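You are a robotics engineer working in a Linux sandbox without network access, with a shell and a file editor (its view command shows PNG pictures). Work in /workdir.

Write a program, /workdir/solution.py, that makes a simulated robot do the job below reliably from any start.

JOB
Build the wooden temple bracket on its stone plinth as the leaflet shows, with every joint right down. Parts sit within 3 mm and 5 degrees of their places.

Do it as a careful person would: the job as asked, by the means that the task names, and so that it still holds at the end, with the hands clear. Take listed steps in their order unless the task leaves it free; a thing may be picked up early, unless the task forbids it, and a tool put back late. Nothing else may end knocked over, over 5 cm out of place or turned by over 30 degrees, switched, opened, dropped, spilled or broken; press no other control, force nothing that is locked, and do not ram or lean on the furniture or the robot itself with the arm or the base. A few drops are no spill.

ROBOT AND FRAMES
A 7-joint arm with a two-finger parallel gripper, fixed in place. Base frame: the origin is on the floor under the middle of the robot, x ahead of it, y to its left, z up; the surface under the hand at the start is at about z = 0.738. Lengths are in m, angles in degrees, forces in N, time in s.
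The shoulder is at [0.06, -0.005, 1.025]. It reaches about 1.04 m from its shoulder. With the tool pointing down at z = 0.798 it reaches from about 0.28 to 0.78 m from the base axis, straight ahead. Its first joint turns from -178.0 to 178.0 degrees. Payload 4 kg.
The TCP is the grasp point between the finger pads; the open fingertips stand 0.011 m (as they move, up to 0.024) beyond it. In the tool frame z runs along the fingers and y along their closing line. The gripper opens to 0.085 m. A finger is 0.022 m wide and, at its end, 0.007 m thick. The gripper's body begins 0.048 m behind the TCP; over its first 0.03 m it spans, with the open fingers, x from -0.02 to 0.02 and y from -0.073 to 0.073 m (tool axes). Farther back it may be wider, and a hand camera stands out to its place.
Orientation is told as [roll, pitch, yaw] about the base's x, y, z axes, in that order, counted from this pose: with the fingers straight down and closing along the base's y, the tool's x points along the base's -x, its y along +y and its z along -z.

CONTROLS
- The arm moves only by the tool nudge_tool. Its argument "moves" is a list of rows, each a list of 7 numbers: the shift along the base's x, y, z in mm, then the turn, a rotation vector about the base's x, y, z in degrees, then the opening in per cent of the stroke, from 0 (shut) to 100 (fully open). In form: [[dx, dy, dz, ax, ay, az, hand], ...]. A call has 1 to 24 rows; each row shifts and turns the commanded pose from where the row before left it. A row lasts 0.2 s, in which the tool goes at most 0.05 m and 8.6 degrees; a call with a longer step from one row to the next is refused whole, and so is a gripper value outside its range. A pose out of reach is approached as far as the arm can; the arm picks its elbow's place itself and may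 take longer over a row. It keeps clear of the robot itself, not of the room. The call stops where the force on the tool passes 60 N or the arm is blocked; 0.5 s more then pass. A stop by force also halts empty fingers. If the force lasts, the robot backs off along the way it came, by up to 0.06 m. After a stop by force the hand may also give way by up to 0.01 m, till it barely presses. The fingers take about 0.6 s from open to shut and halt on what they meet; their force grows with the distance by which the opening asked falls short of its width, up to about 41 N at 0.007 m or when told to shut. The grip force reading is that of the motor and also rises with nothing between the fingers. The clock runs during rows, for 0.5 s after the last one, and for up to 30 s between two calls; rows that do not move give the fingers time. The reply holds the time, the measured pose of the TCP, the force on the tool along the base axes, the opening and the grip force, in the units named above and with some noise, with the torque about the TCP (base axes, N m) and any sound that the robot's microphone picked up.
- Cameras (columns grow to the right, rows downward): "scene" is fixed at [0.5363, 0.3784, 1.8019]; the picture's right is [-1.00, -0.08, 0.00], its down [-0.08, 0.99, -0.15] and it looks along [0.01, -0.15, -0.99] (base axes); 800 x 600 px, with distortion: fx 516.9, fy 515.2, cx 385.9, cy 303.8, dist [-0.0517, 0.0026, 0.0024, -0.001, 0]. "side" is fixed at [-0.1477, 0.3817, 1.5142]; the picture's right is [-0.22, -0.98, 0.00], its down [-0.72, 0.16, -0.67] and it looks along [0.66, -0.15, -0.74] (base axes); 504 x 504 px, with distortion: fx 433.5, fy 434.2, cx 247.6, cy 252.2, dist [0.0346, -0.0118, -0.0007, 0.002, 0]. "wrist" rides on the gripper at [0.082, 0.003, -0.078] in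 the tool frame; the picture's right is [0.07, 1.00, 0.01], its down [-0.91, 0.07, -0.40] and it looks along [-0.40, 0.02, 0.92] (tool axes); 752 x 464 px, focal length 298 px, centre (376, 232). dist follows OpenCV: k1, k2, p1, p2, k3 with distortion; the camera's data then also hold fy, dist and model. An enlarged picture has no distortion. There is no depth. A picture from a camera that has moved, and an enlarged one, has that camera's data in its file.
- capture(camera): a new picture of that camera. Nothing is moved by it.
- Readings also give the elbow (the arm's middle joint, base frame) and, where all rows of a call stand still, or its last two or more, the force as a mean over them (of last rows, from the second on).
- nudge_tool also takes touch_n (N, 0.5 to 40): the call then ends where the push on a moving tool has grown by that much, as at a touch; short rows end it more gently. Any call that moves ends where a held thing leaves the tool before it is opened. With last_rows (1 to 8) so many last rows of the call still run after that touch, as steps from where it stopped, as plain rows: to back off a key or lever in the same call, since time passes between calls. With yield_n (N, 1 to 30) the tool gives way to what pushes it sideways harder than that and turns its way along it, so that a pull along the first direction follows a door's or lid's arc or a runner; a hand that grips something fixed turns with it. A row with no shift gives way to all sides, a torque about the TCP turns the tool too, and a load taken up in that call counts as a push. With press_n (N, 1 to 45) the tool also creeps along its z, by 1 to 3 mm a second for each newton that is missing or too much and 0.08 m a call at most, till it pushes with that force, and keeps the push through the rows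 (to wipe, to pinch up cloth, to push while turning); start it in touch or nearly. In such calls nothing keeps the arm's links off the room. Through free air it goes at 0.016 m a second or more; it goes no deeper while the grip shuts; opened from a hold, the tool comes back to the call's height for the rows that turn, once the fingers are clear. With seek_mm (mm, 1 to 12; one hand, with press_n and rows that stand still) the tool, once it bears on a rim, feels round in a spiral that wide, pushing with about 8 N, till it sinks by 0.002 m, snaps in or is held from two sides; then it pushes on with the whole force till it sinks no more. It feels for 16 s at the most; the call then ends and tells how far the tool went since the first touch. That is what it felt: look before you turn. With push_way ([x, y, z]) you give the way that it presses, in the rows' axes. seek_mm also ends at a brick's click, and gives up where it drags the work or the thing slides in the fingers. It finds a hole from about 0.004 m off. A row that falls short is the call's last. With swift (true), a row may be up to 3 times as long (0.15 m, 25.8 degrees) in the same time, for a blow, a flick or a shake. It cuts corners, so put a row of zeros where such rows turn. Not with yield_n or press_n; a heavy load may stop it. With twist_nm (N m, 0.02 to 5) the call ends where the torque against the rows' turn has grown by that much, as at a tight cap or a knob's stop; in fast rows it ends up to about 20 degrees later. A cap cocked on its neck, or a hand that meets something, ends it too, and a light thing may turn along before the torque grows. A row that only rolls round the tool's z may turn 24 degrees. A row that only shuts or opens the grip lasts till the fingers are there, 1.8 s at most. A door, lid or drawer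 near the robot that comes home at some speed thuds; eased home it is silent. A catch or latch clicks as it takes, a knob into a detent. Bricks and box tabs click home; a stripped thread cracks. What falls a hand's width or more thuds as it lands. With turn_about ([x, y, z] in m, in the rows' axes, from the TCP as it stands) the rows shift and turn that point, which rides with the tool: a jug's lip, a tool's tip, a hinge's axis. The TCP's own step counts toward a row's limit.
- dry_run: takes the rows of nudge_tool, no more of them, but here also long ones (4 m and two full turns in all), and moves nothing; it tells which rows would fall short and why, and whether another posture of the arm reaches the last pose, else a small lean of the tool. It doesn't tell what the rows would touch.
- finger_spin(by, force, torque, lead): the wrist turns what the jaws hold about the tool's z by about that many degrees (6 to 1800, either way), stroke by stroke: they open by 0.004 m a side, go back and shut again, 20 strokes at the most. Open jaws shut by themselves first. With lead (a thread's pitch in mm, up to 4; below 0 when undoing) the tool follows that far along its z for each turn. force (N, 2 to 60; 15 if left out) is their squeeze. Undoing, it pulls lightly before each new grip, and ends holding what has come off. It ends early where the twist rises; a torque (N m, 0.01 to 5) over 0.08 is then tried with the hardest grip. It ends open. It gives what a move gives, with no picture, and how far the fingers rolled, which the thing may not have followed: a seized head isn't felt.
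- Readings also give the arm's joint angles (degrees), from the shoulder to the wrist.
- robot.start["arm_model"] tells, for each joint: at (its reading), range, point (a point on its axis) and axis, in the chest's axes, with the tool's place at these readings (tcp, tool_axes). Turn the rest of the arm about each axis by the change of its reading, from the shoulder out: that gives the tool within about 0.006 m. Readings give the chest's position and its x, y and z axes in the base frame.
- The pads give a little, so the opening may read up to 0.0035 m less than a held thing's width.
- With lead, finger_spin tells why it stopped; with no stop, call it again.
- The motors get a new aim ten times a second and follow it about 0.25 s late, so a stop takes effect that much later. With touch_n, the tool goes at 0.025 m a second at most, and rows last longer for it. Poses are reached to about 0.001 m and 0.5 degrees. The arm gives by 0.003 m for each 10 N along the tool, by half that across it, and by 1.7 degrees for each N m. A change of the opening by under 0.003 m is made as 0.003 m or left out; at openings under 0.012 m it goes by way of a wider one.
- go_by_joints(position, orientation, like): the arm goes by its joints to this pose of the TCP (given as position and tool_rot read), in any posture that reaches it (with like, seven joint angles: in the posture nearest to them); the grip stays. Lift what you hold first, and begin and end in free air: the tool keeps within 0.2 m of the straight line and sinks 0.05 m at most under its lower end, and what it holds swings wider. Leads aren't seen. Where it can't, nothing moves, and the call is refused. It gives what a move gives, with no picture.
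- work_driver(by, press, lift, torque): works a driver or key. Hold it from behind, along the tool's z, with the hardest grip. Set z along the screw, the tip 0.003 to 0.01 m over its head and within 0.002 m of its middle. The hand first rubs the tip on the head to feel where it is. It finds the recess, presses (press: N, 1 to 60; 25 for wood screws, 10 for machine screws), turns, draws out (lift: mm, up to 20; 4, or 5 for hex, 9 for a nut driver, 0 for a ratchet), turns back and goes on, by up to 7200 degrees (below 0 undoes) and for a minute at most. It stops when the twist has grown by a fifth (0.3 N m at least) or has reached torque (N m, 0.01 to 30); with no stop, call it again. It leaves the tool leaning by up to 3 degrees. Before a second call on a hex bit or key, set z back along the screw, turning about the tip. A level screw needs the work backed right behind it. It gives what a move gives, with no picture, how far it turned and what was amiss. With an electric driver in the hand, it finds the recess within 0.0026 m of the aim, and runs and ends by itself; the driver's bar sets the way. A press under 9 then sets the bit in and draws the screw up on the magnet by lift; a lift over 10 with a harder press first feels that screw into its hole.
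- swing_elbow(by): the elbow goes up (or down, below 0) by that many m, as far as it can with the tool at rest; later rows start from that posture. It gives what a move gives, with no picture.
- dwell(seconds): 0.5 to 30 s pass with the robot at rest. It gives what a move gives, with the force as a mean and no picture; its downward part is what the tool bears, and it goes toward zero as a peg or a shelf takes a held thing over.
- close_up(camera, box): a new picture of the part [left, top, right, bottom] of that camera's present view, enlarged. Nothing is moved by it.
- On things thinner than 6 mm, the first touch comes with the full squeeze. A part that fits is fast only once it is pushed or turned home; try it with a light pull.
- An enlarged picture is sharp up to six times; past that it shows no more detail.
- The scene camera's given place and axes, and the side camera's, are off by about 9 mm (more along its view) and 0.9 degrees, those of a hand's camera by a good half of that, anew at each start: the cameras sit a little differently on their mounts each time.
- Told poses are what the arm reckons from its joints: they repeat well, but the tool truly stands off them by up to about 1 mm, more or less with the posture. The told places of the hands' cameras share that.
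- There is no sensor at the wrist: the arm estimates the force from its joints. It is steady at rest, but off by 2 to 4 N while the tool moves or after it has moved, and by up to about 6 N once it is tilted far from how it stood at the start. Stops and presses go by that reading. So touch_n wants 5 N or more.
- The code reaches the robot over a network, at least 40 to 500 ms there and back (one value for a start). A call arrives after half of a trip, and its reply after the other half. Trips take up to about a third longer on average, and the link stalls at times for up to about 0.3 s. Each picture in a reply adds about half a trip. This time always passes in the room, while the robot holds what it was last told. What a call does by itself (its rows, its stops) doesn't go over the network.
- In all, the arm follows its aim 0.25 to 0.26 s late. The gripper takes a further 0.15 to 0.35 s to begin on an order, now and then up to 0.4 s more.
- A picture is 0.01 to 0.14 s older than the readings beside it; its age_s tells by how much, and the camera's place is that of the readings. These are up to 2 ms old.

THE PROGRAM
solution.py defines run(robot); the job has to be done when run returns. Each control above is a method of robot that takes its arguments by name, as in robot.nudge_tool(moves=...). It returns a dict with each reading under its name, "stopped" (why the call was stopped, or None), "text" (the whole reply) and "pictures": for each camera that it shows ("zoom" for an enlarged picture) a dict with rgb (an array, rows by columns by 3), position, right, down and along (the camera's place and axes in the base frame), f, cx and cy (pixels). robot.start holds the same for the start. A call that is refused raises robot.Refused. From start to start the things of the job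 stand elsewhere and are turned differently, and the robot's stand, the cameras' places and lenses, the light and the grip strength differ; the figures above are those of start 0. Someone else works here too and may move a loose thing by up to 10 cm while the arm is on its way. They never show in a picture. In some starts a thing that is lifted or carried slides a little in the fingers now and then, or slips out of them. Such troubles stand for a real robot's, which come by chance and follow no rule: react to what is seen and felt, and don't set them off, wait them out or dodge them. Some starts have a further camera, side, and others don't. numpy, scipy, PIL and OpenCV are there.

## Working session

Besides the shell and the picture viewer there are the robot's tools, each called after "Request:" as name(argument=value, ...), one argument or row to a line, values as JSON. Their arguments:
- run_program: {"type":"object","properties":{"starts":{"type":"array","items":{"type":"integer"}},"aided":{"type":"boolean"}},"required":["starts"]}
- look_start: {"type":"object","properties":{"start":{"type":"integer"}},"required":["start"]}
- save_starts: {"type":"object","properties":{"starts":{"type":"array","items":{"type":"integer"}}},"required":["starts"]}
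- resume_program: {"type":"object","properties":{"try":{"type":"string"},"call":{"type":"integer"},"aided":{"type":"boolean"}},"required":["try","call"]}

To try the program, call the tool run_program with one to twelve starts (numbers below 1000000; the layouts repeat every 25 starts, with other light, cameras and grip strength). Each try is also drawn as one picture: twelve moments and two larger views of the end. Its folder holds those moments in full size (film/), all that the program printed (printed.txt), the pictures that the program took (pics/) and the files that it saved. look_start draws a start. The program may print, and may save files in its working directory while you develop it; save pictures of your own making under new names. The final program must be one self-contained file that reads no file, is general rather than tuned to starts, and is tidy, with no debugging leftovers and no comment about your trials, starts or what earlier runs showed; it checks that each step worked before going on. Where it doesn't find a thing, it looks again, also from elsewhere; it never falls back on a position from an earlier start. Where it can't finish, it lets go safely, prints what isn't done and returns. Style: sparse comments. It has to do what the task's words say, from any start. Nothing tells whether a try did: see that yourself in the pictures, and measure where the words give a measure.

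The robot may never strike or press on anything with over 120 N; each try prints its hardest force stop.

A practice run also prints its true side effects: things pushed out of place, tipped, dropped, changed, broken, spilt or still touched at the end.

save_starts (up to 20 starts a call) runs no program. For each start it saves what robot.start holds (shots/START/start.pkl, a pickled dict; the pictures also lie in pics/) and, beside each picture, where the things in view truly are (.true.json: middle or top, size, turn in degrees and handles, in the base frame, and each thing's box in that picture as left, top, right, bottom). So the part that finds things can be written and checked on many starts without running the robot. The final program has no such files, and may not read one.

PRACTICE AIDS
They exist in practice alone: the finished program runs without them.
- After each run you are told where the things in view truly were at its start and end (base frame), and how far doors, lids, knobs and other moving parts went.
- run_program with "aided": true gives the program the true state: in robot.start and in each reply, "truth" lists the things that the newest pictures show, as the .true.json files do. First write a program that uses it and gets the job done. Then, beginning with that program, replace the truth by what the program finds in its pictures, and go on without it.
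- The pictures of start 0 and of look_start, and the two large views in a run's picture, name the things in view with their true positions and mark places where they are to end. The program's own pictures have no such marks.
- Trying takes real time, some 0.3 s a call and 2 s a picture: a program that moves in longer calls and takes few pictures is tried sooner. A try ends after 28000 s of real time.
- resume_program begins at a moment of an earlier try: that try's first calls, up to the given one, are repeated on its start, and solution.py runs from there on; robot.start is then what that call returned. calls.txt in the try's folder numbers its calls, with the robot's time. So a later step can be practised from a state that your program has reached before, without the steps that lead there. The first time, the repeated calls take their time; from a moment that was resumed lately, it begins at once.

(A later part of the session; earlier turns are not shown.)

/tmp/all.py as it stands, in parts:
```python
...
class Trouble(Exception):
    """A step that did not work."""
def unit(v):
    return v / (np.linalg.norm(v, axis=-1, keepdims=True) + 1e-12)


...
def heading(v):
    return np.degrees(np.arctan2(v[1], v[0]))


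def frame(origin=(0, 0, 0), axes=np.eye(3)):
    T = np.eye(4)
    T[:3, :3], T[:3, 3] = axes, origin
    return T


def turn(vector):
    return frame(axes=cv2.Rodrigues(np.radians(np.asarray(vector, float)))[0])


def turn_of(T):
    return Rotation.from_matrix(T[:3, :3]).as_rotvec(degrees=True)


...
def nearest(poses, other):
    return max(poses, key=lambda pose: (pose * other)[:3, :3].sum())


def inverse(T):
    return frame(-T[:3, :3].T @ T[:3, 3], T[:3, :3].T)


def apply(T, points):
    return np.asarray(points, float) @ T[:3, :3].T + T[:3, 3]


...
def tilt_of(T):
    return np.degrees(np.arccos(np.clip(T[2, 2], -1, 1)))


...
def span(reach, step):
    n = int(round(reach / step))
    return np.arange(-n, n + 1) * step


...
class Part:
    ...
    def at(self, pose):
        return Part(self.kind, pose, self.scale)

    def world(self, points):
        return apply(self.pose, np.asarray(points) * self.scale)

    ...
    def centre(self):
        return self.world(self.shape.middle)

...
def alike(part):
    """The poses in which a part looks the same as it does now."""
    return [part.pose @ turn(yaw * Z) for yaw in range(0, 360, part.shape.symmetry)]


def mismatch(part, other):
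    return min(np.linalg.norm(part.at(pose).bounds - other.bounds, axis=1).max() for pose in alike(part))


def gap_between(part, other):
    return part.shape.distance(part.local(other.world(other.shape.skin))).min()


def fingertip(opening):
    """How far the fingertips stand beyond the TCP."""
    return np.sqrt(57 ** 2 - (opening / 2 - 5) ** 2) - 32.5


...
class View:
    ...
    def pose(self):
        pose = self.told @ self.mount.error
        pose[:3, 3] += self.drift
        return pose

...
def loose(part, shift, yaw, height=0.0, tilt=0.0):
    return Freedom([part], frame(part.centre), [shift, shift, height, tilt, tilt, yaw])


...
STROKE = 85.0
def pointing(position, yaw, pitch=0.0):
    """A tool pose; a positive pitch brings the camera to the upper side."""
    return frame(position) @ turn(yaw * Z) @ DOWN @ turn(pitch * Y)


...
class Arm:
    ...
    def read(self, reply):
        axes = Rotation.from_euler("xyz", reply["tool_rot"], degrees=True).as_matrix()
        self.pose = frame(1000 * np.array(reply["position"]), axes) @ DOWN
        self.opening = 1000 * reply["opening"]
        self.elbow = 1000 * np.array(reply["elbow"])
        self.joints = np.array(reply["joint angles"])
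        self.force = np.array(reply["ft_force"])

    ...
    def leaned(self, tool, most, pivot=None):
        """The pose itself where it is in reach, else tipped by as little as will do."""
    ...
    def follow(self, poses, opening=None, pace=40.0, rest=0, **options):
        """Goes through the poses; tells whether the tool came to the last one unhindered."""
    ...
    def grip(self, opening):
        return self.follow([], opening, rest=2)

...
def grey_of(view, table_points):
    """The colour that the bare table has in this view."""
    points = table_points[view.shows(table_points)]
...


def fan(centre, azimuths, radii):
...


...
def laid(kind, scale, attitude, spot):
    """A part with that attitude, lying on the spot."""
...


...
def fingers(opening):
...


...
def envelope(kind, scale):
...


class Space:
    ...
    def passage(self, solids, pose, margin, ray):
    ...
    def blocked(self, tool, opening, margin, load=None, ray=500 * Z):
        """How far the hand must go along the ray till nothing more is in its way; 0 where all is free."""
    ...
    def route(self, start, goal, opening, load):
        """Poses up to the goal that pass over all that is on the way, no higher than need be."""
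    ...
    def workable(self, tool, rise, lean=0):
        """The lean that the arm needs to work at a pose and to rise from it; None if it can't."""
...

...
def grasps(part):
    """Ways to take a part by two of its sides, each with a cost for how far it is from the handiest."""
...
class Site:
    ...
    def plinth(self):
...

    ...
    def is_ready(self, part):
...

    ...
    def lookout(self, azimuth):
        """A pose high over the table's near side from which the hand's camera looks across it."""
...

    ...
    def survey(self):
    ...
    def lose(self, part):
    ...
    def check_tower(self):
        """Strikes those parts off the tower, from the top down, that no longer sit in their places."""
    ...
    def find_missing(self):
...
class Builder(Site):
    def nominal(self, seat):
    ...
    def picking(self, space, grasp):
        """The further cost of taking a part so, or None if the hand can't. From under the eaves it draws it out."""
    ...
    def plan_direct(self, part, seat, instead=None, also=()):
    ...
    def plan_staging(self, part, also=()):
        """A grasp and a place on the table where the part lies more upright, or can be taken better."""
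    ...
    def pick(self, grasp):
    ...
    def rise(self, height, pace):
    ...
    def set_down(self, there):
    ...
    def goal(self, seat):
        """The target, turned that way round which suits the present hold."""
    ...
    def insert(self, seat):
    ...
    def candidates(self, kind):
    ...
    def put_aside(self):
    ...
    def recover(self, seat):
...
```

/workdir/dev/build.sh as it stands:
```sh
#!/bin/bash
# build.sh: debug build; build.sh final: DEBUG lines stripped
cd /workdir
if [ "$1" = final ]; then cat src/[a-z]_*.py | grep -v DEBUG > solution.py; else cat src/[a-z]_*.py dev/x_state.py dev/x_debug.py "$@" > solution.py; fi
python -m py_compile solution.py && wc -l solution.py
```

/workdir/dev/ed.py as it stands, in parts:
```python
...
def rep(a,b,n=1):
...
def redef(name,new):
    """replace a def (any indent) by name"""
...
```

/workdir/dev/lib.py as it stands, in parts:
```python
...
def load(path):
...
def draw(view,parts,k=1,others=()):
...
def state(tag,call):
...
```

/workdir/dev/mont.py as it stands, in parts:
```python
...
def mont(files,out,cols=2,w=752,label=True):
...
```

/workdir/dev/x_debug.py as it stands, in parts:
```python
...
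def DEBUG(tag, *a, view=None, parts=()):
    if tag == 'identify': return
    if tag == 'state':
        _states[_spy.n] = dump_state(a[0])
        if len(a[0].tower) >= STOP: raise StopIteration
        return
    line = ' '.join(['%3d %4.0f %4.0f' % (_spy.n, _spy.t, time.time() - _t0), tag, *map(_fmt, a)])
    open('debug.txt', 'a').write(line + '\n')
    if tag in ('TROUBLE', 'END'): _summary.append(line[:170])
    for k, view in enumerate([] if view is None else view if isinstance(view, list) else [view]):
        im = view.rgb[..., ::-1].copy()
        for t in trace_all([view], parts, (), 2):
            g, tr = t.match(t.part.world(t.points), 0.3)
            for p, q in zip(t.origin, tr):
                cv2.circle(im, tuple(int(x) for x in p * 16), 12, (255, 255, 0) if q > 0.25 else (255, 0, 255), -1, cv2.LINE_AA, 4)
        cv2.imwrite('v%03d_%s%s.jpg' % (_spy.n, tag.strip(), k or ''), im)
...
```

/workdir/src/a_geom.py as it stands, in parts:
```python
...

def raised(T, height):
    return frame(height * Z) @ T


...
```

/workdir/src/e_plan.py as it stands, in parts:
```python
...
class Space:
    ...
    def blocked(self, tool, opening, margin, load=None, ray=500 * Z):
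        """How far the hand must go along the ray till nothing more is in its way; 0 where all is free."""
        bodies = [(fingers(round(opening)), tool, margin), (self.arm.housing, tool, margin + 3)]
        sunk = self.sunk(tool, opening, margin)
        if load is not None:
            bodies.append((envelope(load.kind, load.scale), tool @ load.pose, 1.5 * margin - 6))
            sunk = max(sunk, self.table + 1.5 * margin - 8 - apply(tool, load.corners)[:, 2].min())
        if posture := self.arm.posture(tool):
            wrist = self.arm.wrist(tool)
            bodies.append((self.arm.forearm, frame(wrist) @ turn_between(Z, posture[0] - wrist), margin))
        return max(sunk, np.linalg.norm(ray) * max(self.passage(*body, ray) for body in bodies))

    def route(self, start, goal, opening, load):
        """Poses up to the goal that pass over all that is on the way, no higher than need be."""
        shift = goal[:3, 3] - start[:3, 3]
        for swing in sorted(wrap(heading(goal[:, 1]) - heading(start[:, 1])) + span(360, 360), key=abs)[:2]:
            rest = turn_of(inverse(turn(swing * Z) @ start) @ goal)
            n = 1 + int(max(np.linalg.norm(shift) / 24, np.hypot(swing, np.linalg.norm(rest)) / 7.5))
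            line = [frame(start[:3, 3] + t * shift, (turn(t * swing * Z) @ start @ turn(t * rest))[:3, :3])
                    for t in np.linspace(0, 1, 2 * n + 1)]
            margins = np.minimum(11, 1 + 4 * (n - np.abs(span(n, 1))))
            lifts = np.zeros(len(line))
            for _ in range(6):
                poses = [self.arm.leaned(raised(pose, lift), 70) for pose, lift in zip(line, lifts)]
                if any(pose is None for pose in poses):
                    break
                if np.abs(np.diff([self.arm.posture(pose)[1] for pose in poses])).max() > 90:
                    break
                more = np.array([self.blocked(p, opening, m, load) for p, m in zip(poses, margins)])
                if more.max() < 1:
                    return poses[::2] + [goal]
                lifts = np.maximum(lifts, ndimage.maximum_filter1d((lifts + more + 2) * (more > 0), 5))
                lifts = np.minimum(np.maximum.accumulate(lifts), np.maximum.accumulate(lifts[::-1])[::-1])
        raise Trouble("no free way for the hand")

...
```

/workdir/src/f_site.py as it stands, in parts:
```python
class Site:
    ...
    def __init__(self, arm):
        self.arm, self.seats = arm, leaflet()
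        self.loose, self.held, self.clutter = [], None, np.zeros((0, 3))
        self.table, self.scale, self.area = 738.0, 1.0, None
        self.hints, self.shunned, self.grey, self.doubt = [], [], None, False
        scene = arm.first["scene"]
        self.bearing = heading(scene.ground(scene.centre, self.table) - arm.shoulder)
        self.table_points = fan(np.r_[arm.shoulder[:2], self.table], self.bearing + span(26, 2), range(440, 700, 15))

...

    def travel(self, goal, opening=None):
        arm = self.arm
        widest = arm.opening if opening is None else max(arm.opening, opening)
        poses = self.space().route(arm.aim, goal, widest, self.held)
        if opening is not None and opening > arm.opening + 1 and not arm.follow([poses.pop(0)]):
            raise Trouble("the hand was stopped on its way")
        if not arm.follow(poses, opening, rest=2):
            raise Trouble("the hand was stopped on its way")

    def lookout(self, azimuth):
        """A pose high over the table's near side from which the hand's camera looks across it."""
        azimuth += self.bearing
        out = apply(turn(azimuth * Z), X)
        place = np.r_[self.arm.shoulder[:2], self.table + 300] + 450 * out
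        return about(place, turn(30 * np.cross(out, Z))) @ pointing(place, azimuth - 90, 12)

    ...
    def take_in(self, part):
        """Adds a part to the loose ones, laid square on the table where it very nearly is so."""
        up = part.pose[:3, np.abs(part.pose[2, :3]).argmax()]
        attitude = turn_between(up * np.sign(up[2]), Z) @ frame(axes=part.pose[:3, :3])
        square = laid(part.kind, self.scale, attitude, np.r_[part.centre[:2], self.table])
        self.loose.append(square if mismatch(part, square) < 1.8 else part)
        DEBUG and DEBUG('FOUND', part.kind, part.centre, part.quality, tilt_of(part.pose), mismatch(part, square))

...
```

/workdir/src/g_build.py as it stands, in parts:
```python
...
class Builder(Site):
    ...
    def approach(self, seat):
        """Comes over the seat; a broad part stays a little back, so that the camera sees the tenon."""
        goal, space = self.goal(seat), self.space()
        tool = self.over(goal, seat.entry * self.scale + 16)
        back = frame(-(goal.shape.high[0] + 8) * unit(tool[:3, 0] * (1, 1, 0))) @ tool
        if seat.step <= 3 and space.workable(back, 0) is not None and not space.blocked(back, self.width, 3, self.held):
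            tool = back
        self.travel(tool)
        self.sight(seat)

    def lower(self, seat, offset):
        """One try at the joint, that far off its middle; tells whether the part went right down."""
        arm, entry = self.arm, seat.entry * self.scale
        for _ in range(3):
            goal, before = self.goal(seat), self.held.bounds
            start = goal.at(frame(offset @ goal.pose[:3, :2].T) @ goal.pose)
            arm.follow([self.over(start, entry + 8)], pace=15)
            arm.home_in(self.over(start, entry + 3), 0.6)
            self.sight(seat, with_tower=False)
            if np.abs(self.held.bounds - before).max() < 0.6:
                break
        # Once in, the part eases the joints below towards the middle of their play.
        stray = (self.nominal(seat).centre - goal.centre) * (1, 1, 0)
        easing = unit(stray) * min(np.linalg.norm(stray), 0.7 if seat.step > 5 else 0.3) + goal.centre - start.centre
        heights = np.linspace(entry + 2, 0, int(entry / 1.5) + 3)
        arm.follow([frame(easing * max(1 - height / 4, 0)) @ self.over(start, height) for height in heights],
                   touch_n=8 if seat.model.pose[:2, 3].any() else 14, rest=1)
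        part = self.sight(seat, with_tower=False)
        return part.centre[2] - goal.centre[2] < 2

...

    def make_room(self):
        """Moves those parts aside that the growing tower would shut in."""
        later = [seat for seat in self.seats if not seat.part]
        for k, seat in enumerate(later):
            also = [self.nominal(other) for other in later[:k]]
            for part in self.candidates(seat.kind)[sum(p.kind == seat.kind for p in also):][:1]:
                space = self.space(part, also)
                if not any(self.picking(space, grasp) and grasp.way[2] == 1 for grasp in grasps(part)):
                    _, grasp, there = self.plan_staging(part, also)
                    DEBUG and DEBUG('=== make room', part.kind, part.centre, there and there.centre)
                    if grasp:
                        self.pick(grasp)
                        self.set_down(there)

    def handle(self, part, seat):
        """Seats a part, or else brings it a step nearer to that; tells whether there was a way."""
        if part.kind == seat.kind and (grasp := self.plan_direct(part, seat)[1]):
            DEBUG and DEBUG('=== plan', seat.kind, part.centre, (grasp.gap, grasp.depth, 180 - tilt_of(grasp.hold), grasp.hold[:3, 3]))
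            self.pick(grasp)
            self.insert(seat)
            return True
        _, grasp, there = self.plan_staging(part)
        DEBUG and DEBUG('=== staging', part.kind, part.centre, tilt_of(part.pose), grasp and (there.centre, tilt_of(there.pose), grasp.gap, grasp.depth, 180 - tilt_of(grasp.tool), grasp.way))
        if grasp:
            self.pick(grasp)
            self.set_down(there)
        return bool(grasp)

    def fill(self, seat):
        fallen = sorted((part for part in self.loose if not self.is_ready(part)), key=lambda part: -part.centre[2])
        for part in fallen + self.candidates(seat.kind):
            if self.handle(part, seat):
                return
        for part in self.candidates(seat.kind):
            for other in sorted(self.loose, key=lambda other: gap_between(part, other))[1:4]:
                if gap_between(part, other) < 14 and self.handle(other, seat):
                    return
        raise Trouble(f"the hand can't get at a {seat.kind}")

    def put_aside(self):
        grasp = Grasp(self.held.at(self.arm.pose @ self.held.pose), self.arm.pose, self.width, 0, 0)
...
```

Request:
resume_program(
  try="017_start0",
  call=103,
)

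```text
start 0: the program ran to its end; ended at 209 s after 23 calls; force stops 0; side effects: none; picture: runs/020_start0/film.png
truly, at the start (base frame, m): stone plinth middle [0.566, 0.321, 0.762], turned 59.0 degrees; round column middle [0.723, 0.187, 0.768], turned 159.0 degrees; large cross block middle [0.667, 0.106, 0.753], turned 108.0 degrees; short blue arm middle [0.286, 0.387, 0.753], turned 133.0 degrees; short green arm middle [0.442, 0.225, 0.753], turned 170.0 degrees; grooved block middle [0.76, -0.074, 0.748], turned -116.0 degrees; grooved block middle [0.892, 0.253, 0.748], turned -167.0 degrees; grooved block middle [0.534, 0.147, 0.748], turned 135.0 degrees; grooved block middle [0.643, 0.009, 0.748], turned -23.0 degrees; small cross block middle [0.599, 0.155, 0.748], turned -57.0 degrees; long blue arm middle [0.289, 0.572, 0.753], turned -122.0 degrees; long green arm middle [0.417, 0.468, 0.753], turned 47.0 degrees; grooved block middle [0.75, 0.141, 0.748], turned 61.0 degrees; grooved block middle [0.756, 0.035, 0.748], turned -84.0 degrees; grooved block middle [0.875, 0.128, 0.748], turned -107.0 degrees; grooved block middle [0.716, 0.249, 0.748], turned 153.0 degrees
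truly, at the end (base frame, m): stone plinth middle [0.566, 0.321, 0.762], turned 59.0 degrees; round column middle [0.566, 0.322, 0.801], turned 149.0 degrees; large cross block middle [0.565, 0.322, 0.836], turned 59.0 degrees; short blue arm middle [0.33, 0.375, 0.753], turned 130.0 degrees; short green arm middle [0.442, 0.225, 0.753], turned 170.0 degrees; grooved block middle [0.76, -0.074, 0.748], turned -116.0 degrees; grooved block middle [0.892, 0.253, 0.748], turned -167.0 degrees; grooved block middle [0.534, 0.147, 0.748], turned 135.0 degrees; grooved block middle [0.643, 0.009, 0.748], turned -23.0 degrees; small cross block middle [0.599, 0.155, 0.748], turned -57.0 degrees; long blue arm middle [0.289, 0.572, 0.753], turned -122.0 degrees; long green arm middle [0.417, 0.468, 0.753], turned 47.0 degrees; grooved block middle [0.75, 0.141, 0.748], turned 61.0 degrees; grooved block middle [0.756, 0.035, 0.748], turned -84.0 degrees; grooved block middle [0.875, 0.128, 0.748], turned -107.0 degrees; grooved block middle [0.716, 0.249, 0.748], turned 153.0 degrees
110  171   97 TROUBLE short blue arm the hand was stopped on its way
", line 772, in colour_masks
    red, blue = np.moveaxis(chroma(rgb) - grey, -1, 0)
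                            ~~~~~~~~~~~~^~~~~~
TypeError: unsupported operand type(s) for -: 'float' and 'NoneType'
```

```bash
cd /workdir; cat runs/020_start0/debug.txt | head -12 | cut -c1-200; cat > /tmp/t.py <<'EOF'
exec(open('/workdir/dev/lib.py').read())
b=state('20:0',110); b.grey=grey_of(b.arm.first['wrist'],b.table_points)
def DEBUG(tag,*a,view=None,parts=()): print(tag,*a) if tag!='state' else 0
V=[]; old=b.views_of
def vo(c,r):
    t=time.time(); v=old(c,r) if not V else V[:3]; V.extend(v); print('views',c,r,time.time()-t); return list(v)
b.views_of=vo
t=time.time()
try: b.recover(b.seats[3])
except End as e: print('end',e)
print(time.time()-t)
mont([draw(v,b.parts) for v in V[:3]],'/tmp/m.png',2,752)
EOF
python /tmp/t.py
```

```text
103    0   90 === plan short blue arm [285.96 387.17 752.77] (7 9.71 15.00 [15.82  0.   45.64])
105  164   92 locate short blue arm [-0.13 -0.18  0.18] 0.96
108  168   94 gripped 17.20 17.48 [-0.8 -0.3  0.1]
110  171   97 stopped stopped in row 6: the held thing left the tool; the commanded pose is now the measured one [-1.   0.3 -0.5]
110  171   97 TROUBLE short blue arm the hand was stopped on its way
111  172   97 opening 0.00 17.20 [347.8 376.7 826.9]
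111  172   97 examine [373.69 368.71 801.48] (short blue arm)
126  208  117 follow plinth 0.73 [0. 0. 0.]
126  208  117   fitted [0.01 0.34 0.  ] (0.65 0.98 0.90)
126  208  117 sits large cross block 0.90 612.25 [-0.05  0.08  0.03] 0.27
126  208  117 CRASH Traceback (most recent call last):
  File "solution.py", line 2060, in run
opening 0.0 17.2 [347.8 376.7 826.9]
examine [373.69 368.71 801.48] ['short blue arm']
views [373.69 368.71 778.2 ] 200 0.33336424827575684
views [565.87 321.35 817.06] 145 2.86102294921875e-06
follow plinth 0.7361010896398666 [0. 0. 0.]
  fitted [0.1  0.32 0.  ] [0.7303654884661753, 0.9971837185043687, 0.8456210424791502]
sits large cross block 0.8917340130651404 227.0 [-0.3  -0.05  0.22] 0.47371617299302216
views [331.08 374.79 754.98] 90.58052492344385 2.384185791015625e-06
recognise 4880 [(0.9193418216572117, 1), (np.float64(0.1561740681773237), 97), (np.float64(0.1481342939225137), 74)]
FOUND short blue arm [329.85 374.86 753.11] 0.9193418216572117 0.5829275106154957 0.5042709002743316
1.0784976482391357
```

```bash
cd /workdir/dev; cat > /tmp/e.py <<'EOF'
from ed import *
rep('''def raised(''','''def between(a, b, share):
    return frame(share * (b - a)[:3, 3]) @ a @ turn(share * turn_of(inverse(a) @ b))


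def raised(''')
rep('''        stray = (self.nominal(seat).centre - goal.centre) * (1, 1, 0)
        easing = unit(stray) * min(np.linalg.norm(stray), 0.7 if seat.step > 5 else 0.3) + goal.centre - start.centre
        heights = np.linspace(entry + 2, 0, int(entry / 1.5) + 3)
        arm.follow([frame(easing * max(1 - height / 4, 0)) @ self.over(start, height) for height in heights],
                   touch_n=8 if seat.model.pose[:2, 3].any() else 14, rest=1)
''','''        nominal, play = self.nominal(seat), 0.3 if seat.step <= 5 else 2.5 if seat.kind == "green beam" else 0.8
        end = between(goal.pose, nearest(alike(nominal), goal.pose), play / max(mismatch(goal, nominal), play))
        heights = np.linspace(entry + 2, 0, int(entry / 1.5) + 3)
        arm.follow([self.over(between(start, end, max(1 - height / 4, 0)), height) for height in heights],
                   touch_n=8 if seat.model.pose[:2, 3].any() else 14, rest=1)
''')
rep('start = goal.at(frame(offset @ goal.pose[:3, :2].T) @ goal.pose)','start = goal.pose @ frame(np.r_[offset, 0])')
rep('if np.abs(self.held.bounds - before).max() < 0.6:','if np.abs(apply(arm.pose, self.held.bounds) - apply(arm.pose, before)).max(0) @ (1, 1, 0.4) < 1:')
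redef('over','''
    def over(self, pose, height):
        tool = self.arm.leaned(raised(pose @ inverse(self.held.pose), height), 15, pose[:3, 3] + height * Z)
        if tool is None:
            raise Trouble("the seat is out of reach")
        return tool
''')
rep('tool = self.over(goal, seat.entry','tool = self.over(goal.pose, seat.entry')
redef('travel','''
    def travel(self, goal, opening=None):
        arm, space = self.arm, self.space()
        widest = arm.opening if opening is None else max(arm.opening, opening)
        try:
            poses = space.route(arm.aim, goal, widest, self.held)
        except Trouble:
            DEBUG and DEBUG('via')
            azimuth = heading(goal[:3, 3] - arm.shoulder)
            via = pointing(fan(np.r_[arm.shoulder[:2], self.table + 290], [azimuth], [480])[0], azimuth)
            poses = space.route(arm.aim, via, widest, self.held) + space.route(via, goal, widest, self.held)
        opens = opening is not None and opening > arm.opening + 1
        if opens and not arm.follow([poses.pop(0)]) or not arm.follow(poses, opening, rest=2):
            raise Trouble("the hand was stopped on its way")
''')
rep('''                more = np.array([self.blocked(p, opening, m, load) for p, m in zip(poses, margins)])
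''','''                more = np.array([max(self.blocked(p, opening, m, load), self.sunk(p, opening, 3.5 * m - 3, load))
                                 for p, m in zip(poses, margins)])
''')
redef('sunk','''
    def sunk(self, tool, opening, margin, load=None):
        """By how much the hand or its load is nearer to the table than the margin."""
        bodies = [(fingers(round(opening)), 0), (self.arm.housing, 3)] + [(load, 0)] * bool(load)
        return max(0, *(self.table + margin + more - apply(tool, body.corners)[:, 2].min() for body, more in bodies))
''')
rep('''            sunk = max(sunk, self.table + 1.5 * margin - 8 - apply(tool, load.corners)[:, 2].min())
''','')
rep('''        sunk = self.sunk(tool, opening, margin)
''','')
rep('''        return max(sunk, np.linalg.norm(ray) * max(self.passage(*body, ray) for body in bodies))''',
'''        share = max(self.passage(*body, ray) for body in bodies)
        return max(self.sunk(tool, opening, margin), share * np.linalg.norm(ray))''')
rep('''        self.hints, self.shunned, self.grey, self.doubt = [], [], None, False
''','''        self.hints, self.shunned, self.grey = [], [], None
        self.doubt, self.rearranged = False, True
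''')
rep('''        self.loose.append(square if''','''        self.rearranged = True
        self.loose.append(square if''')
redef('make_room','''
    def make_room(self):
        """Moves a part aside that the growing tower would shut in; tells whether there was one."""
        later = [seat for seat in self.seats if not seat.part]
        for k, seat in list(enumerate(later))[1:]:
            also = [self.nominal(other) for other in later[:k]]
            for part in self.candidates(seat.kind)[sum(p.kind == seat.kind for p in also):][:1]:
                space = self.space(part, also)
                if not any(self.picking(space, grasp) and grasp.way[2] == 1 for grasp in grasps(part)):
                    DEBUG and DEBUG('=== make room', part.kind)
                    if self.stage(part, also):
                        return True
        self.rearranged = False
        return False

    def stage(self, part, also=()):
        _, grasp, there = self.plan_staging(part, also)
        DEBUG and DEBUG('=== staging', part.kind, part.centre, tilt_of(part.pose), grasp and (there.centre, tilt_of(there.pose), grasp.gap, grasp.depth, 180 - tilt_of(grasp.tool), grasp.way))
        if grasp:
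            self.pick(grasp)
            self.set_down(there)
        return bool(grasp)

    def plan_drag(self, part):
        space = self.space(part)
        spots = part.world(part.shape.spots[0][1])
        top = np.r_[part.centre[:2], spots[np.linalg.norm((spots - part.centre)[:, :2], axis=1) < 16, 2].max()]
        inward = heading(self.arm.shoulder - top)
        tools = [pointing(top, inward + 180 + yaw, pitch) @ frame((11 * (pitch > 0), 0, -fingertip(0)))
                 for pitch in (0, 20, 40, 55) for yaw in sorted(span(150, 30), key=abs)]
        tools = [tool for tool in tools if space.workable(tool, 30) is not None and not space.blocked(tool, 0, 1)]
        for length, way in itertools.product((35, 70, 120), sorted(span(165, 15), key=abs)):
            shift = fan(np.zeros(3), [inward + way], [length])[0]
            there = part.at(frame(shift) @ part.pose)
            if abs(way) > 45 and self.area.find_simplex(there.centre[:2]) < 0:
                continue
            if space.passage(envelope(part.kind, part.scale), part.pose, -2, shift):
                continue
            for tool in tools:
                if space.workable(frame(shift) @ tool, 30) is not None and not space.blocked(tool, 0, 1, ray=shift):
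                    if any(self.picking(space, grasp) for grasp in grasps(there)):
                        return tool, shift
                    break
        return None

    def drag(self, part):
        """Draws a part that can't be gripped into the open, with the shut fingers on its top."""
        arm, plan = self.arm, self.plan_drag(part)
        DEBUG and DEBUG('=== drag', part.kind, part.centre, plan and (180 - tilt_of(plan[0]), plan[1]))
        if plan:
            tool, shift = plan
            self.travel(raised(tool, 25), 0)
            arm.follow([raised(tool, -6)], pace=3, touch_n=7)
            arm.follow([frame(shift) @ arm.aim], pace=5, press_n=8, push_way=[0, 0, -1])
            arm.aim = arm.pose
            self.rise(30, 10)
            self.lose(part)
        return bool(plan)
''')
redef('handle','''
    def handle(self, part, seat):
        """Seats a part, or else brings it a step nearer to that; tells whether there was a way."""
        grasp = part.kind == seat.kind and self.plan_direct(part, seat)[1]
        if not grasp:
            return self.stage(part)
        DEBUG and DEBUG('=== plan', seat.kind, part.centre, (grasp.gap, grasp.depth, 180 - tilt_of(grasp.hold), grasp.hold[:3, 3]))
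        self.pick(grasp)
        self.insert(seat)
        return True
''')
redef('fill','''
    def work_towards(self, seat):
        wanted = self.candidates(seat.kind)
        fallen = sorted((part for part in self.loose if not self.is_ready(part)), key=lambda part: -part.centre[2])
        neighbours = (other for part in wanted for other in self.loose if gap_between(part, other) < 16)
        if not (any(self.handle(part, seat) for part in fallen)
                or self.rearranged and self.make_room()
                or any(self.handle(part, seat) for part in wanted if part not in fallen)
                or any(self.stage(other) for other in neighbours if other not in wanted + fallen)
                or any(self.drag(part) for part in wanted + fallen)):
            for part in wanted:
                self.lose(part)
            raise Trouble(f"no {seat.kind} can be {'got at' if wanted else 'found'}")
''')
redef('build','''
    def inspect(self):
        """Looks the whole tower over. If it stands askew, the last beam is seated anew, which squares it."""
        self.check_tower()
        strays = [np.linalg.norm(seat.part.centre - self.nominal(seat).centre) for seat in self.seats if seat.part]
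        DEBUG and DEBUG('INSPECT', np.array(strays))
        if len(strays) == len(self.seats) and max(strays) > 2.4:
            self.loose.append(self.seats[-1].part)
            self.seats[-1].part = None

    def withdraw(self):
        arm = self.arm
        for _ in range(2):
            with contextlib.suppress(Trouble, arm.robot.Refused):
                self.free_hand()
        if self.held:
            arm.follow([raised(arm.aim, self.table - arm.aim[2, 3])], pace=5, touch_n=7)
            arm.grip(arm.opening + 10)
            self.held = None
            self.rise(60, 10)
        with contextlib.suppress(Trouble, arm.robot.Refused):
            self.travel(self.lookout(45), STROKE)

    def build(self):
        tallest, stalled, inspections, reason = 0, 0, 0, None
        while stalled < 14:
            DEBUG and DEBUG('state', self)
            seat = next((seat for seat in self.seats if not seat.part), None)
            try:
                if self.area is None:
                    self.survey()
                elif self.held or self.doubt or self.hints:
                    self.recover()
                elif seat:
                    self.work_towards(seat)
                else:
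                    inspections += 1
                    if inspections <= 3:
                        self.inspect()
                    if len(self.tower) == len(self.seats):
                        break
            except (Trouble, self.arm.robot.Refused) as trouble:
                DEBUG and DEBUG('TROUBLE', seat and seat.kind, trouble)
                reason = trouble
            stalled = 0 if len(self.tower) > tallest else stalled + 0.5
            tallest = max(tallest, len(self.tower))
        DEBUG and DEBUG('state', self)
        self.withdraw()
        DEBUG and DEBUG('END', sum(not seat.part for seat in self.seats))
        if left := [f"{seat.kind} (step {seat.step})" for seat in self.seats if not seat.part]:
            print(f"Not done: {', '.join(left)}. The last trouble: {reason}.")
''')
redef('recover','''
    def free_hand(self):
        if self.held:
            self.arm.follow([], rest=4)
            DEBUG and DEBUG('opening', self.arm.opening, self.width, self.arm.pose[:3, 3])
            if self.arm.opening > 4:
                return self.put_aside()
            self.hints.append(apply(self.arm.pose, self.held.centre))
            self.held = None

    def recover(self):
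        self.free_hand()
        if self.doubt:
            self.check_tower()
        if self.hints:
            self.find_missing()
''')
rep('''            for part in wanted:
                self.lose(part)
''','''            for part in wanted:
                self.lose(part)
            self.hints.append(self.plinth.centre)
''')
EOF
PYTHONPATH=. python /tmp/e.py; sed -i "s/    if tag in ('TROUBLE', 'END'): _summary.append(line\[:170\])/    if tag in ('TROUBLE', 'END'): _summary.append(line[:4] + line[14:100].replace('TROUBLE', ''))/" x_debug.py; ./build.sh
cat > /tmp/t.py <<'EOF'
exec(open('/workdir/dev/lib.py').read())
b=state('17:0',119)
p0=[p for p in b.loose if not b.is_ready(p)][0]
t=time.time(); print(b.plan_drag(p0),time.time()-t)
p=laid('green beam',b.scale,turn(80*Z),np.r_[830,-20,b.table]); b.loose.append(p);print(b.plan_drag(p),time.time()-t)
EOF
python /tmp/t.py
```

```text
2153 solution.py
(array([[ -0.85,  -0.42,  -0.31, 337.92],
       [ -0.4 ,   0.91,  -0.14, 393.18],
       [  0.34,   0.  ,  -0.94, 782.26],
       [  0.  ,   0.  ,   0.  ,   1.  ]]), array([-20.07, -28.67,   0.  ])) 0.0854043960571289
None 0.12311434745788574
```

```bash
cd /workdir; wc -l src/*.py dev/*.py solution.py; cat dev/build.sh; cat src/a_geom.py
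```

```text
   313 src/a_geom.py
   299 src/b_fit.py
   152 src/c_arm.py
   323 src/d_find.py
   191 src/e_plan.py
   336 src/f_site.py
   452 src/g_build.py
     4 src/z_run.py
    56 dev/base0.py
    18 dev/calls.py
    21 dev/ed.py
    59 dev/lib.py
    14 dev/mont.py
    17 dev/prof.py
    26 dev/t1.py
    42 dev/t2.py
    27 dev/t3.py
    48 dev/t4.py
    23 dev/t5.py
    41 dev/x_collect.py
    56 dev/x_debug.py
    12 dev/x_hand.py
    27 dev/x_state.py
  2153 solution.py
  4710 total
#!/bin/bash
# build.sh: debug build; build.sh final: DEBUG lines stripped
cd /workdir
if [ "$1" = final ]; then cat src/[a-z]_*.py | grep -v DEBUG > solution.py; else cat src/[a-z]_*.py dev/x_state.py dev/x_debug.py "$@" > solution.py; fi
python -m py_compile solution.py && wc -l solution.py
"""Builds the temple bracket on its plinth. Lengths are in mm, angles in degrees."""
import collections
import contextlib
import copy
import functools
import itertools

import cv2
import numpy as np
from scipy import ndimage
from scipy.optimize import least_squares
from scipy.spatial import ConvexHull, Delaunay, cKDTree
from scipy.spatial.transform import Rotation

X, Y, Z = np.eye(3)
DEBUG = None


class Trouble(Exception):
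    """A step that did not work."""


def unit(v):
    return v / (np.linalg.norm(v, axis=-1, keepdims=True) + 1e-12)


def wrap(angle, period=360.0):
    return (angle + period / 2) % period - period / 2


def heading(v):
    return np.degrees(np.arctan2(v[1], v[0]))


def frame(origin=(0, 0, 0), axes=np.eye(3)):
    T = np.eye(4)
    T[:3, :3], T[:3, 3] = axes, origin
    return T


def turn(vector):
    return frame(axes=cv2.Rodrigues(np.radians(np.asarray(vector, float)))[0])


def turn_of(T):
    return Rotation.from_matrix(T[:3, :3]).as_rotvec(degrees=True)


def turn_between(a, b):
    axis = np.cross(a, b)
    return turn(unit(axis) * heading([a @ b, np.linalg.norm(axis)]))


def nearest(poses, other):
    return max(poses, key=lambda pose: (pose * other)[:3, :3].sum())


def inverse(T):
    return frame(-T[:3, :3].T @ T[:3, 3], T[:3, :3].T)


def apply(T, points):
    return np.asarray(points, float) @ T[:3, :3].T + T[:3, 3]


def about(point, T):
    return frame(point) @ T @ frame(-np.asarray(point))


def between(a, b, share):
    return frame(share * (b - a)[:3, 3]) @ a @ turn(share * turn_of(inverse(a) @ b))


def raised(T, height):
    return frame(height * Z) @ T


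def tilt_of(T):
    return np.degrees(np.arccos(np.clip(T[2, 2], -1, 1)))


def levelled(T):
    return frame(T[:3, 3]) @ turn(heading(T[:, 0]) * Z)


def span(reach, step):
    n = int(round(reach / step))
    return np.arange(-n, n + 1) * step


def box(xs, ys, zs):
    return np.array(list(itertools.product(xs, ys, zs)), float)


class Solids:
    """A union of convex solids."""

    def __init__(self, solids):
        self.solids = [np.asarray(s, float) for s in solids]
        self.hulls = [ConvexHull(s) for s in self.solids]
        planes = [np.unique(h.equations.round(6), axis=0) for h in self.hulls]
        self.first = np.cumsum([0] + [len(p) for p in planes[:-1]])
        self.planes = np.vstack(planes)
        self.corners = np.vstack(self.solids)
        self.low, self.high = self.corners.min(0), self.corners.max(0)
        self.middle, self.bounds = (self.low + self.high) / 2, box(*zip(self.low, self.high))
        self.radius = np.linalg.norm(self.high - self.middle)

    def depths(self, points):
        return points @ self.planes[:, :3].T + self.planes[:, 3]

    def distance(self, points):
        return np.maximum.reduceat(self.depths(points), self.first, axis=1).min(1)

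    def crossings(self, points, rays, grow):
        """How far along each ray, as a share of it, the last solid ends; 0 where the ray meets none."""
        slope = rays @ self.planes[:, :3].T + 1e-12
        cut = (grow - self.depths(points)) / slope
        enter = np.maximum.reduceat(np.where(slope < 0, cut, 0), self.first, axis=1)
        leave = np.minimum.reduceat(np.where(slope > 0, cut, 1), self.first, axis=1)
        return (leave * (enter < leave)).max(1)

    def hides(self, points, eye, shrink):
        """Tells for each point whether the line from it to the eye passes through a solid."""
        rays = eye - points + 1e-9
        ends = (self.low + shrink - points) / rays, (self.high - shrink - points) / rays
        near = np.maximum(np.minimum(*ends).max(1), 0) < np.maximum(*ends).min(1)
        if near.any():
            near[near] = self.crossings(points[near], rays[near], -shrink) > 0
        return near


BEVELS = {"stone": 1.2, "red": 0.8, "wood": 0.2, "blue": 0.42, "green": 0.42}


class Shape(Solids):
    """A part's form at nominal size, with points along its edges for matching pictures."""

    def __init__(self, colour, symmetry, body, pegs=()):
        super().__init__(list(body) + list(pegs))
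        self.colour, self.symmetry = colour, symmetry
        self.body = Solids(body)
        self.spots = [(colour, self.face_points(self.body, 5.0))]
        self.spots += [("wood", self.face_points(Solids([one]), 2.0)) for one in pegs]
        self.is_bar = self.high[0] > 2 * self.high[1]
        point, way, left, right = np.concatenate([e for h in self.hulls for e in self.edges(h)], axis=1)
        ring = np.radians(np.arange(2.6, 360, 5))
        across = np.cross(way, left)
        filled = np.mean([self.distance(point + 0.05 * (np.cos(a) * left + np.sin(a) * across)) < 0
                          for a in ring], axis=0)
        real = (np.abs(filled - 0.5) > 0.01) & (filled < 0.95)
        self.points, self.ways, self.left, self.right = point[real], way[real], left[real], right[real]
        bend = (self.left * self.right).sum(1)
        self.sharp = bend < 0.8
        self.convex = filled[real] < 0.5
        bevelled = self.convex & self.sharp & (self.body.distance(self.points) < 0.01)
        bevel = (BEVELS[colour] * (1 - bend) * bevelled)[:, None]
        self.left_lip = bevel * unit(bend[:, None] * self.left - self.right)
        self.right_lip = bevel * unit(bend[:, None] * self.right - self.left)
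        self.skin = np.vstack([self.corners, self.points[self.sharp], self.spots[0][1]])

    def face_points(self, solids, step):
        points = solids.middle + box(*[span(half, step) for half in solids.high - solids.middle])
        depths = solids.depths(points)
        nearest = np.abs(depths - solids.distance(points)[:, None]).argmin(1)
        gap = depths[np.arange(len(points)), nearest]
        points = (points - gap[:, None] * solids.planes[nearest, :3])[np.abs(gap) <= step / 2]
        return points[np.abs(self.distance(points)) < 0.01]

    @staticmethod
    def edges(hull):
        normals = hull.equations[:, :3]
        for i, k in itertools.product(range(len(normals)), range(3)):
            j = hull.neighbors[i, k]
            if j > i and normals[i] @ normals[j] < 0.999:
                a, b = hull.points[np.delete(hull.simplices[i], k)]
                length = np.linalg.norm(b - a)
                n = int(round(min(length / 2, 2.5 * length ** 0.5)))
                if length > 2.2:
                    t = (np.arange(n)[:, None] + 0.75) / (n + 0.5)
                    yield np.array(np.broadcast_arrays(a + t * (b - a), unit(b - a), normals[i], normals[j]))


HALF, SLOT, CHAMFER = 9.0, 9.3, 1.2
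INNER, OUTER = 43.0, 82.0
SLAB, BOSS = 26.0, 34.0


def stack(*levels):
    return np.vstack([box((-r, r), (-r, r), [z]) for r, z in levels])


def drum(*levels):
    a = np.radians(np.arange(0, 360, 10))
    return np.vstack([np.c_[r * np.cos(a), r * np.sin(a), 0 * a + z] for r, z in levels])


def peg(x, half, low, high):
    return stack((half, low), (half, high - CHAMFER), (half - CHAMFER, high)) + x * X


def block(foot, half, waist, floor, top, crossed):
    def ear(inner, z):
        return box((inner, half) if crossed else (-half, half), (inner, half), [z])

    one = np.vstack([ear(SLOT, floor), ear(SLOT, top - CHAMFER), ear(SLOT + CHAMFER, top)])
    ears = [one * (x, y, 1) for x in ((1, -1) if crossed else (1,)) for y in (1, -1)]
    return Shape("wood", 90 if crossed else 180, [stack((foot, 0), (half, waist), (half, floor))] + ears)


def bar(colour, height, end, notches, pegs=()):
    """Blue bars are notched from above, green ones from below."""
    mouth, back = (height, 0) if colour == "blue" else (0, height)
    lip = mouth + CHAMFER * np.sign(back - mouth)

    def cheek(x, side):
        return [(x + side * SLOT, back), (x + side * SLOT, lip), (x + side * (SLOT + CHAMFER), mouth)]

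    starts = [[(-x, z) for x, z in end]] + [cheek(x, 1) for x in notches]
    stops = [cheek(x, -1) for x in notches] + [end]
    outlines = [a + b for a, b in zip(starts, stops)]
    outlines += [list(itertools.product((x - SLOT, x + SLOT), (back, height / 2))) for x in notches]
    body = [[(x, y, z) for x, z in outline for y in (-HALF, HALF)] for outline in outlines]
    return Shape(colour, 180, body, [peg(x, 4, height, height + 6) for x in pegs])


def bracket_arm(colour, half, pegs):
    end = [(half - x, z) for x, z in ((0, 24), (0, 16), (1.9, 10.7), (5.9, 5.9), (13, 1.85), (24, 0))]
    return bar(colour, 24, end, [0], pegs)


def beam(colour):
    return bar(colour, 20, [(106, 20), (106, 5), (102, 0)], [-OUTER, OUTER])


SHAPES = {
    "plinth": Shape("stone", 90, [stack((64.7, 2), (64.7, SLAB)), drum((34, SLAB), (34, 29.3), (33.4, 30.3), (26, BOSS))],
                    [peg(0, 8, BOSS, 48)]),
    "column": Shape("red", 90, [drum((19, 0), (19, 50), (18.7, 51), (18, 51.7), (17, 52))], [peg(0, 7, 52, 62)]),
    "large cross block": block(19, 26, 11, 18, 30, True),
    "small cross block": block(11.5, 15, 7, 12, 20, True),
    "grooved block": block(11.5, 15, 7, 12, 20, False),
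    "short blue arm": bracket_arm("blue", 58, (-INNER, INNER)),
    "short green arm": bracket_arm("green", 58, (-INNER, 0, INNER)),
    "long blue arm": bracket_arm("blue", 97, (-OUTER, OUTER)),
    "long green arm": bracket_arm("green", 97, (-OUTER, OUTER)),
    "blue beam": beam("blue"),
    "green beam": beam("green"),
}


class Part:
    def __init__(self, kind, pose, scale):
        self.kind, self.shape, self.pose, self.scale = kind, SHAPES[kind], pose, scale
        self.quality = self.evidence = 0.0

    def at(self, pose):
        return Part(self.kind, pose, self.scale)

    def world(self, points):
        return apply(self.pose, np.asarray(points) * self.scale)

    def local(self, points):
        return apply(inverse(self.pose), points) / self.scale

    @property
    def centre(self):
        return self.world(self.shape.middle)

    @property
    def corners(self):
        return self.world(self.shape.corners)

    @property
    def bounds(self):
        return self.world(self.shape.bounds)

    @property
    def radius(self):
        return self.scale * self.shape.radius

    def hides(self, points, eye):
        return self.shape.hides(self.local(points), self.local(eye), 0.15)


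def alike(part):
    """The poses in which a part looks the same as it does now."""
    return [part.pose @ turn(yaw * Z) for yaw in range(0, 360, part.shape.symmetry)]


def mismatch(part, other):
    return min(np.linalg.norm(part.at(pose).bounds - other.bounds, axis=1).max() for pose in alike(part))


def gap_between(part, other):
    return part.shape.distance(part.local(other.world(other.shape.skin))).min()


def fingertip(opening):
    """How far the fingertips stand beyond the TCP."""
    return np.sqrt(57 ** 2 - (opening / 2 - 5) ** 2) - 32.5


def finger_boxes(opening):
    def link(half, *outline):
        return np.array([(x, y, z) for x in (-half, half) for y, z in outline])

    y, tip = opening / 2, fingertip(opening)
    side = [box((-11, 11), (y, y + 7), (tip - 38, tip)),
            box((-7.5, 7.5), (y + 7, y + 14), (tip - 38, tip - 6.5)),
            link(14, (y, tip - 37), (y + 15, tip - 37), (y + 31, tip - 47), (69, -68), (42, -85), (y, tip - 56)),
            link(20, (y, tip - 56), (y + 11, tip - 56), (24, -85), (0, -85), (0, -48))]
    return side + [b * (1, -1, 1) for b in side]
```

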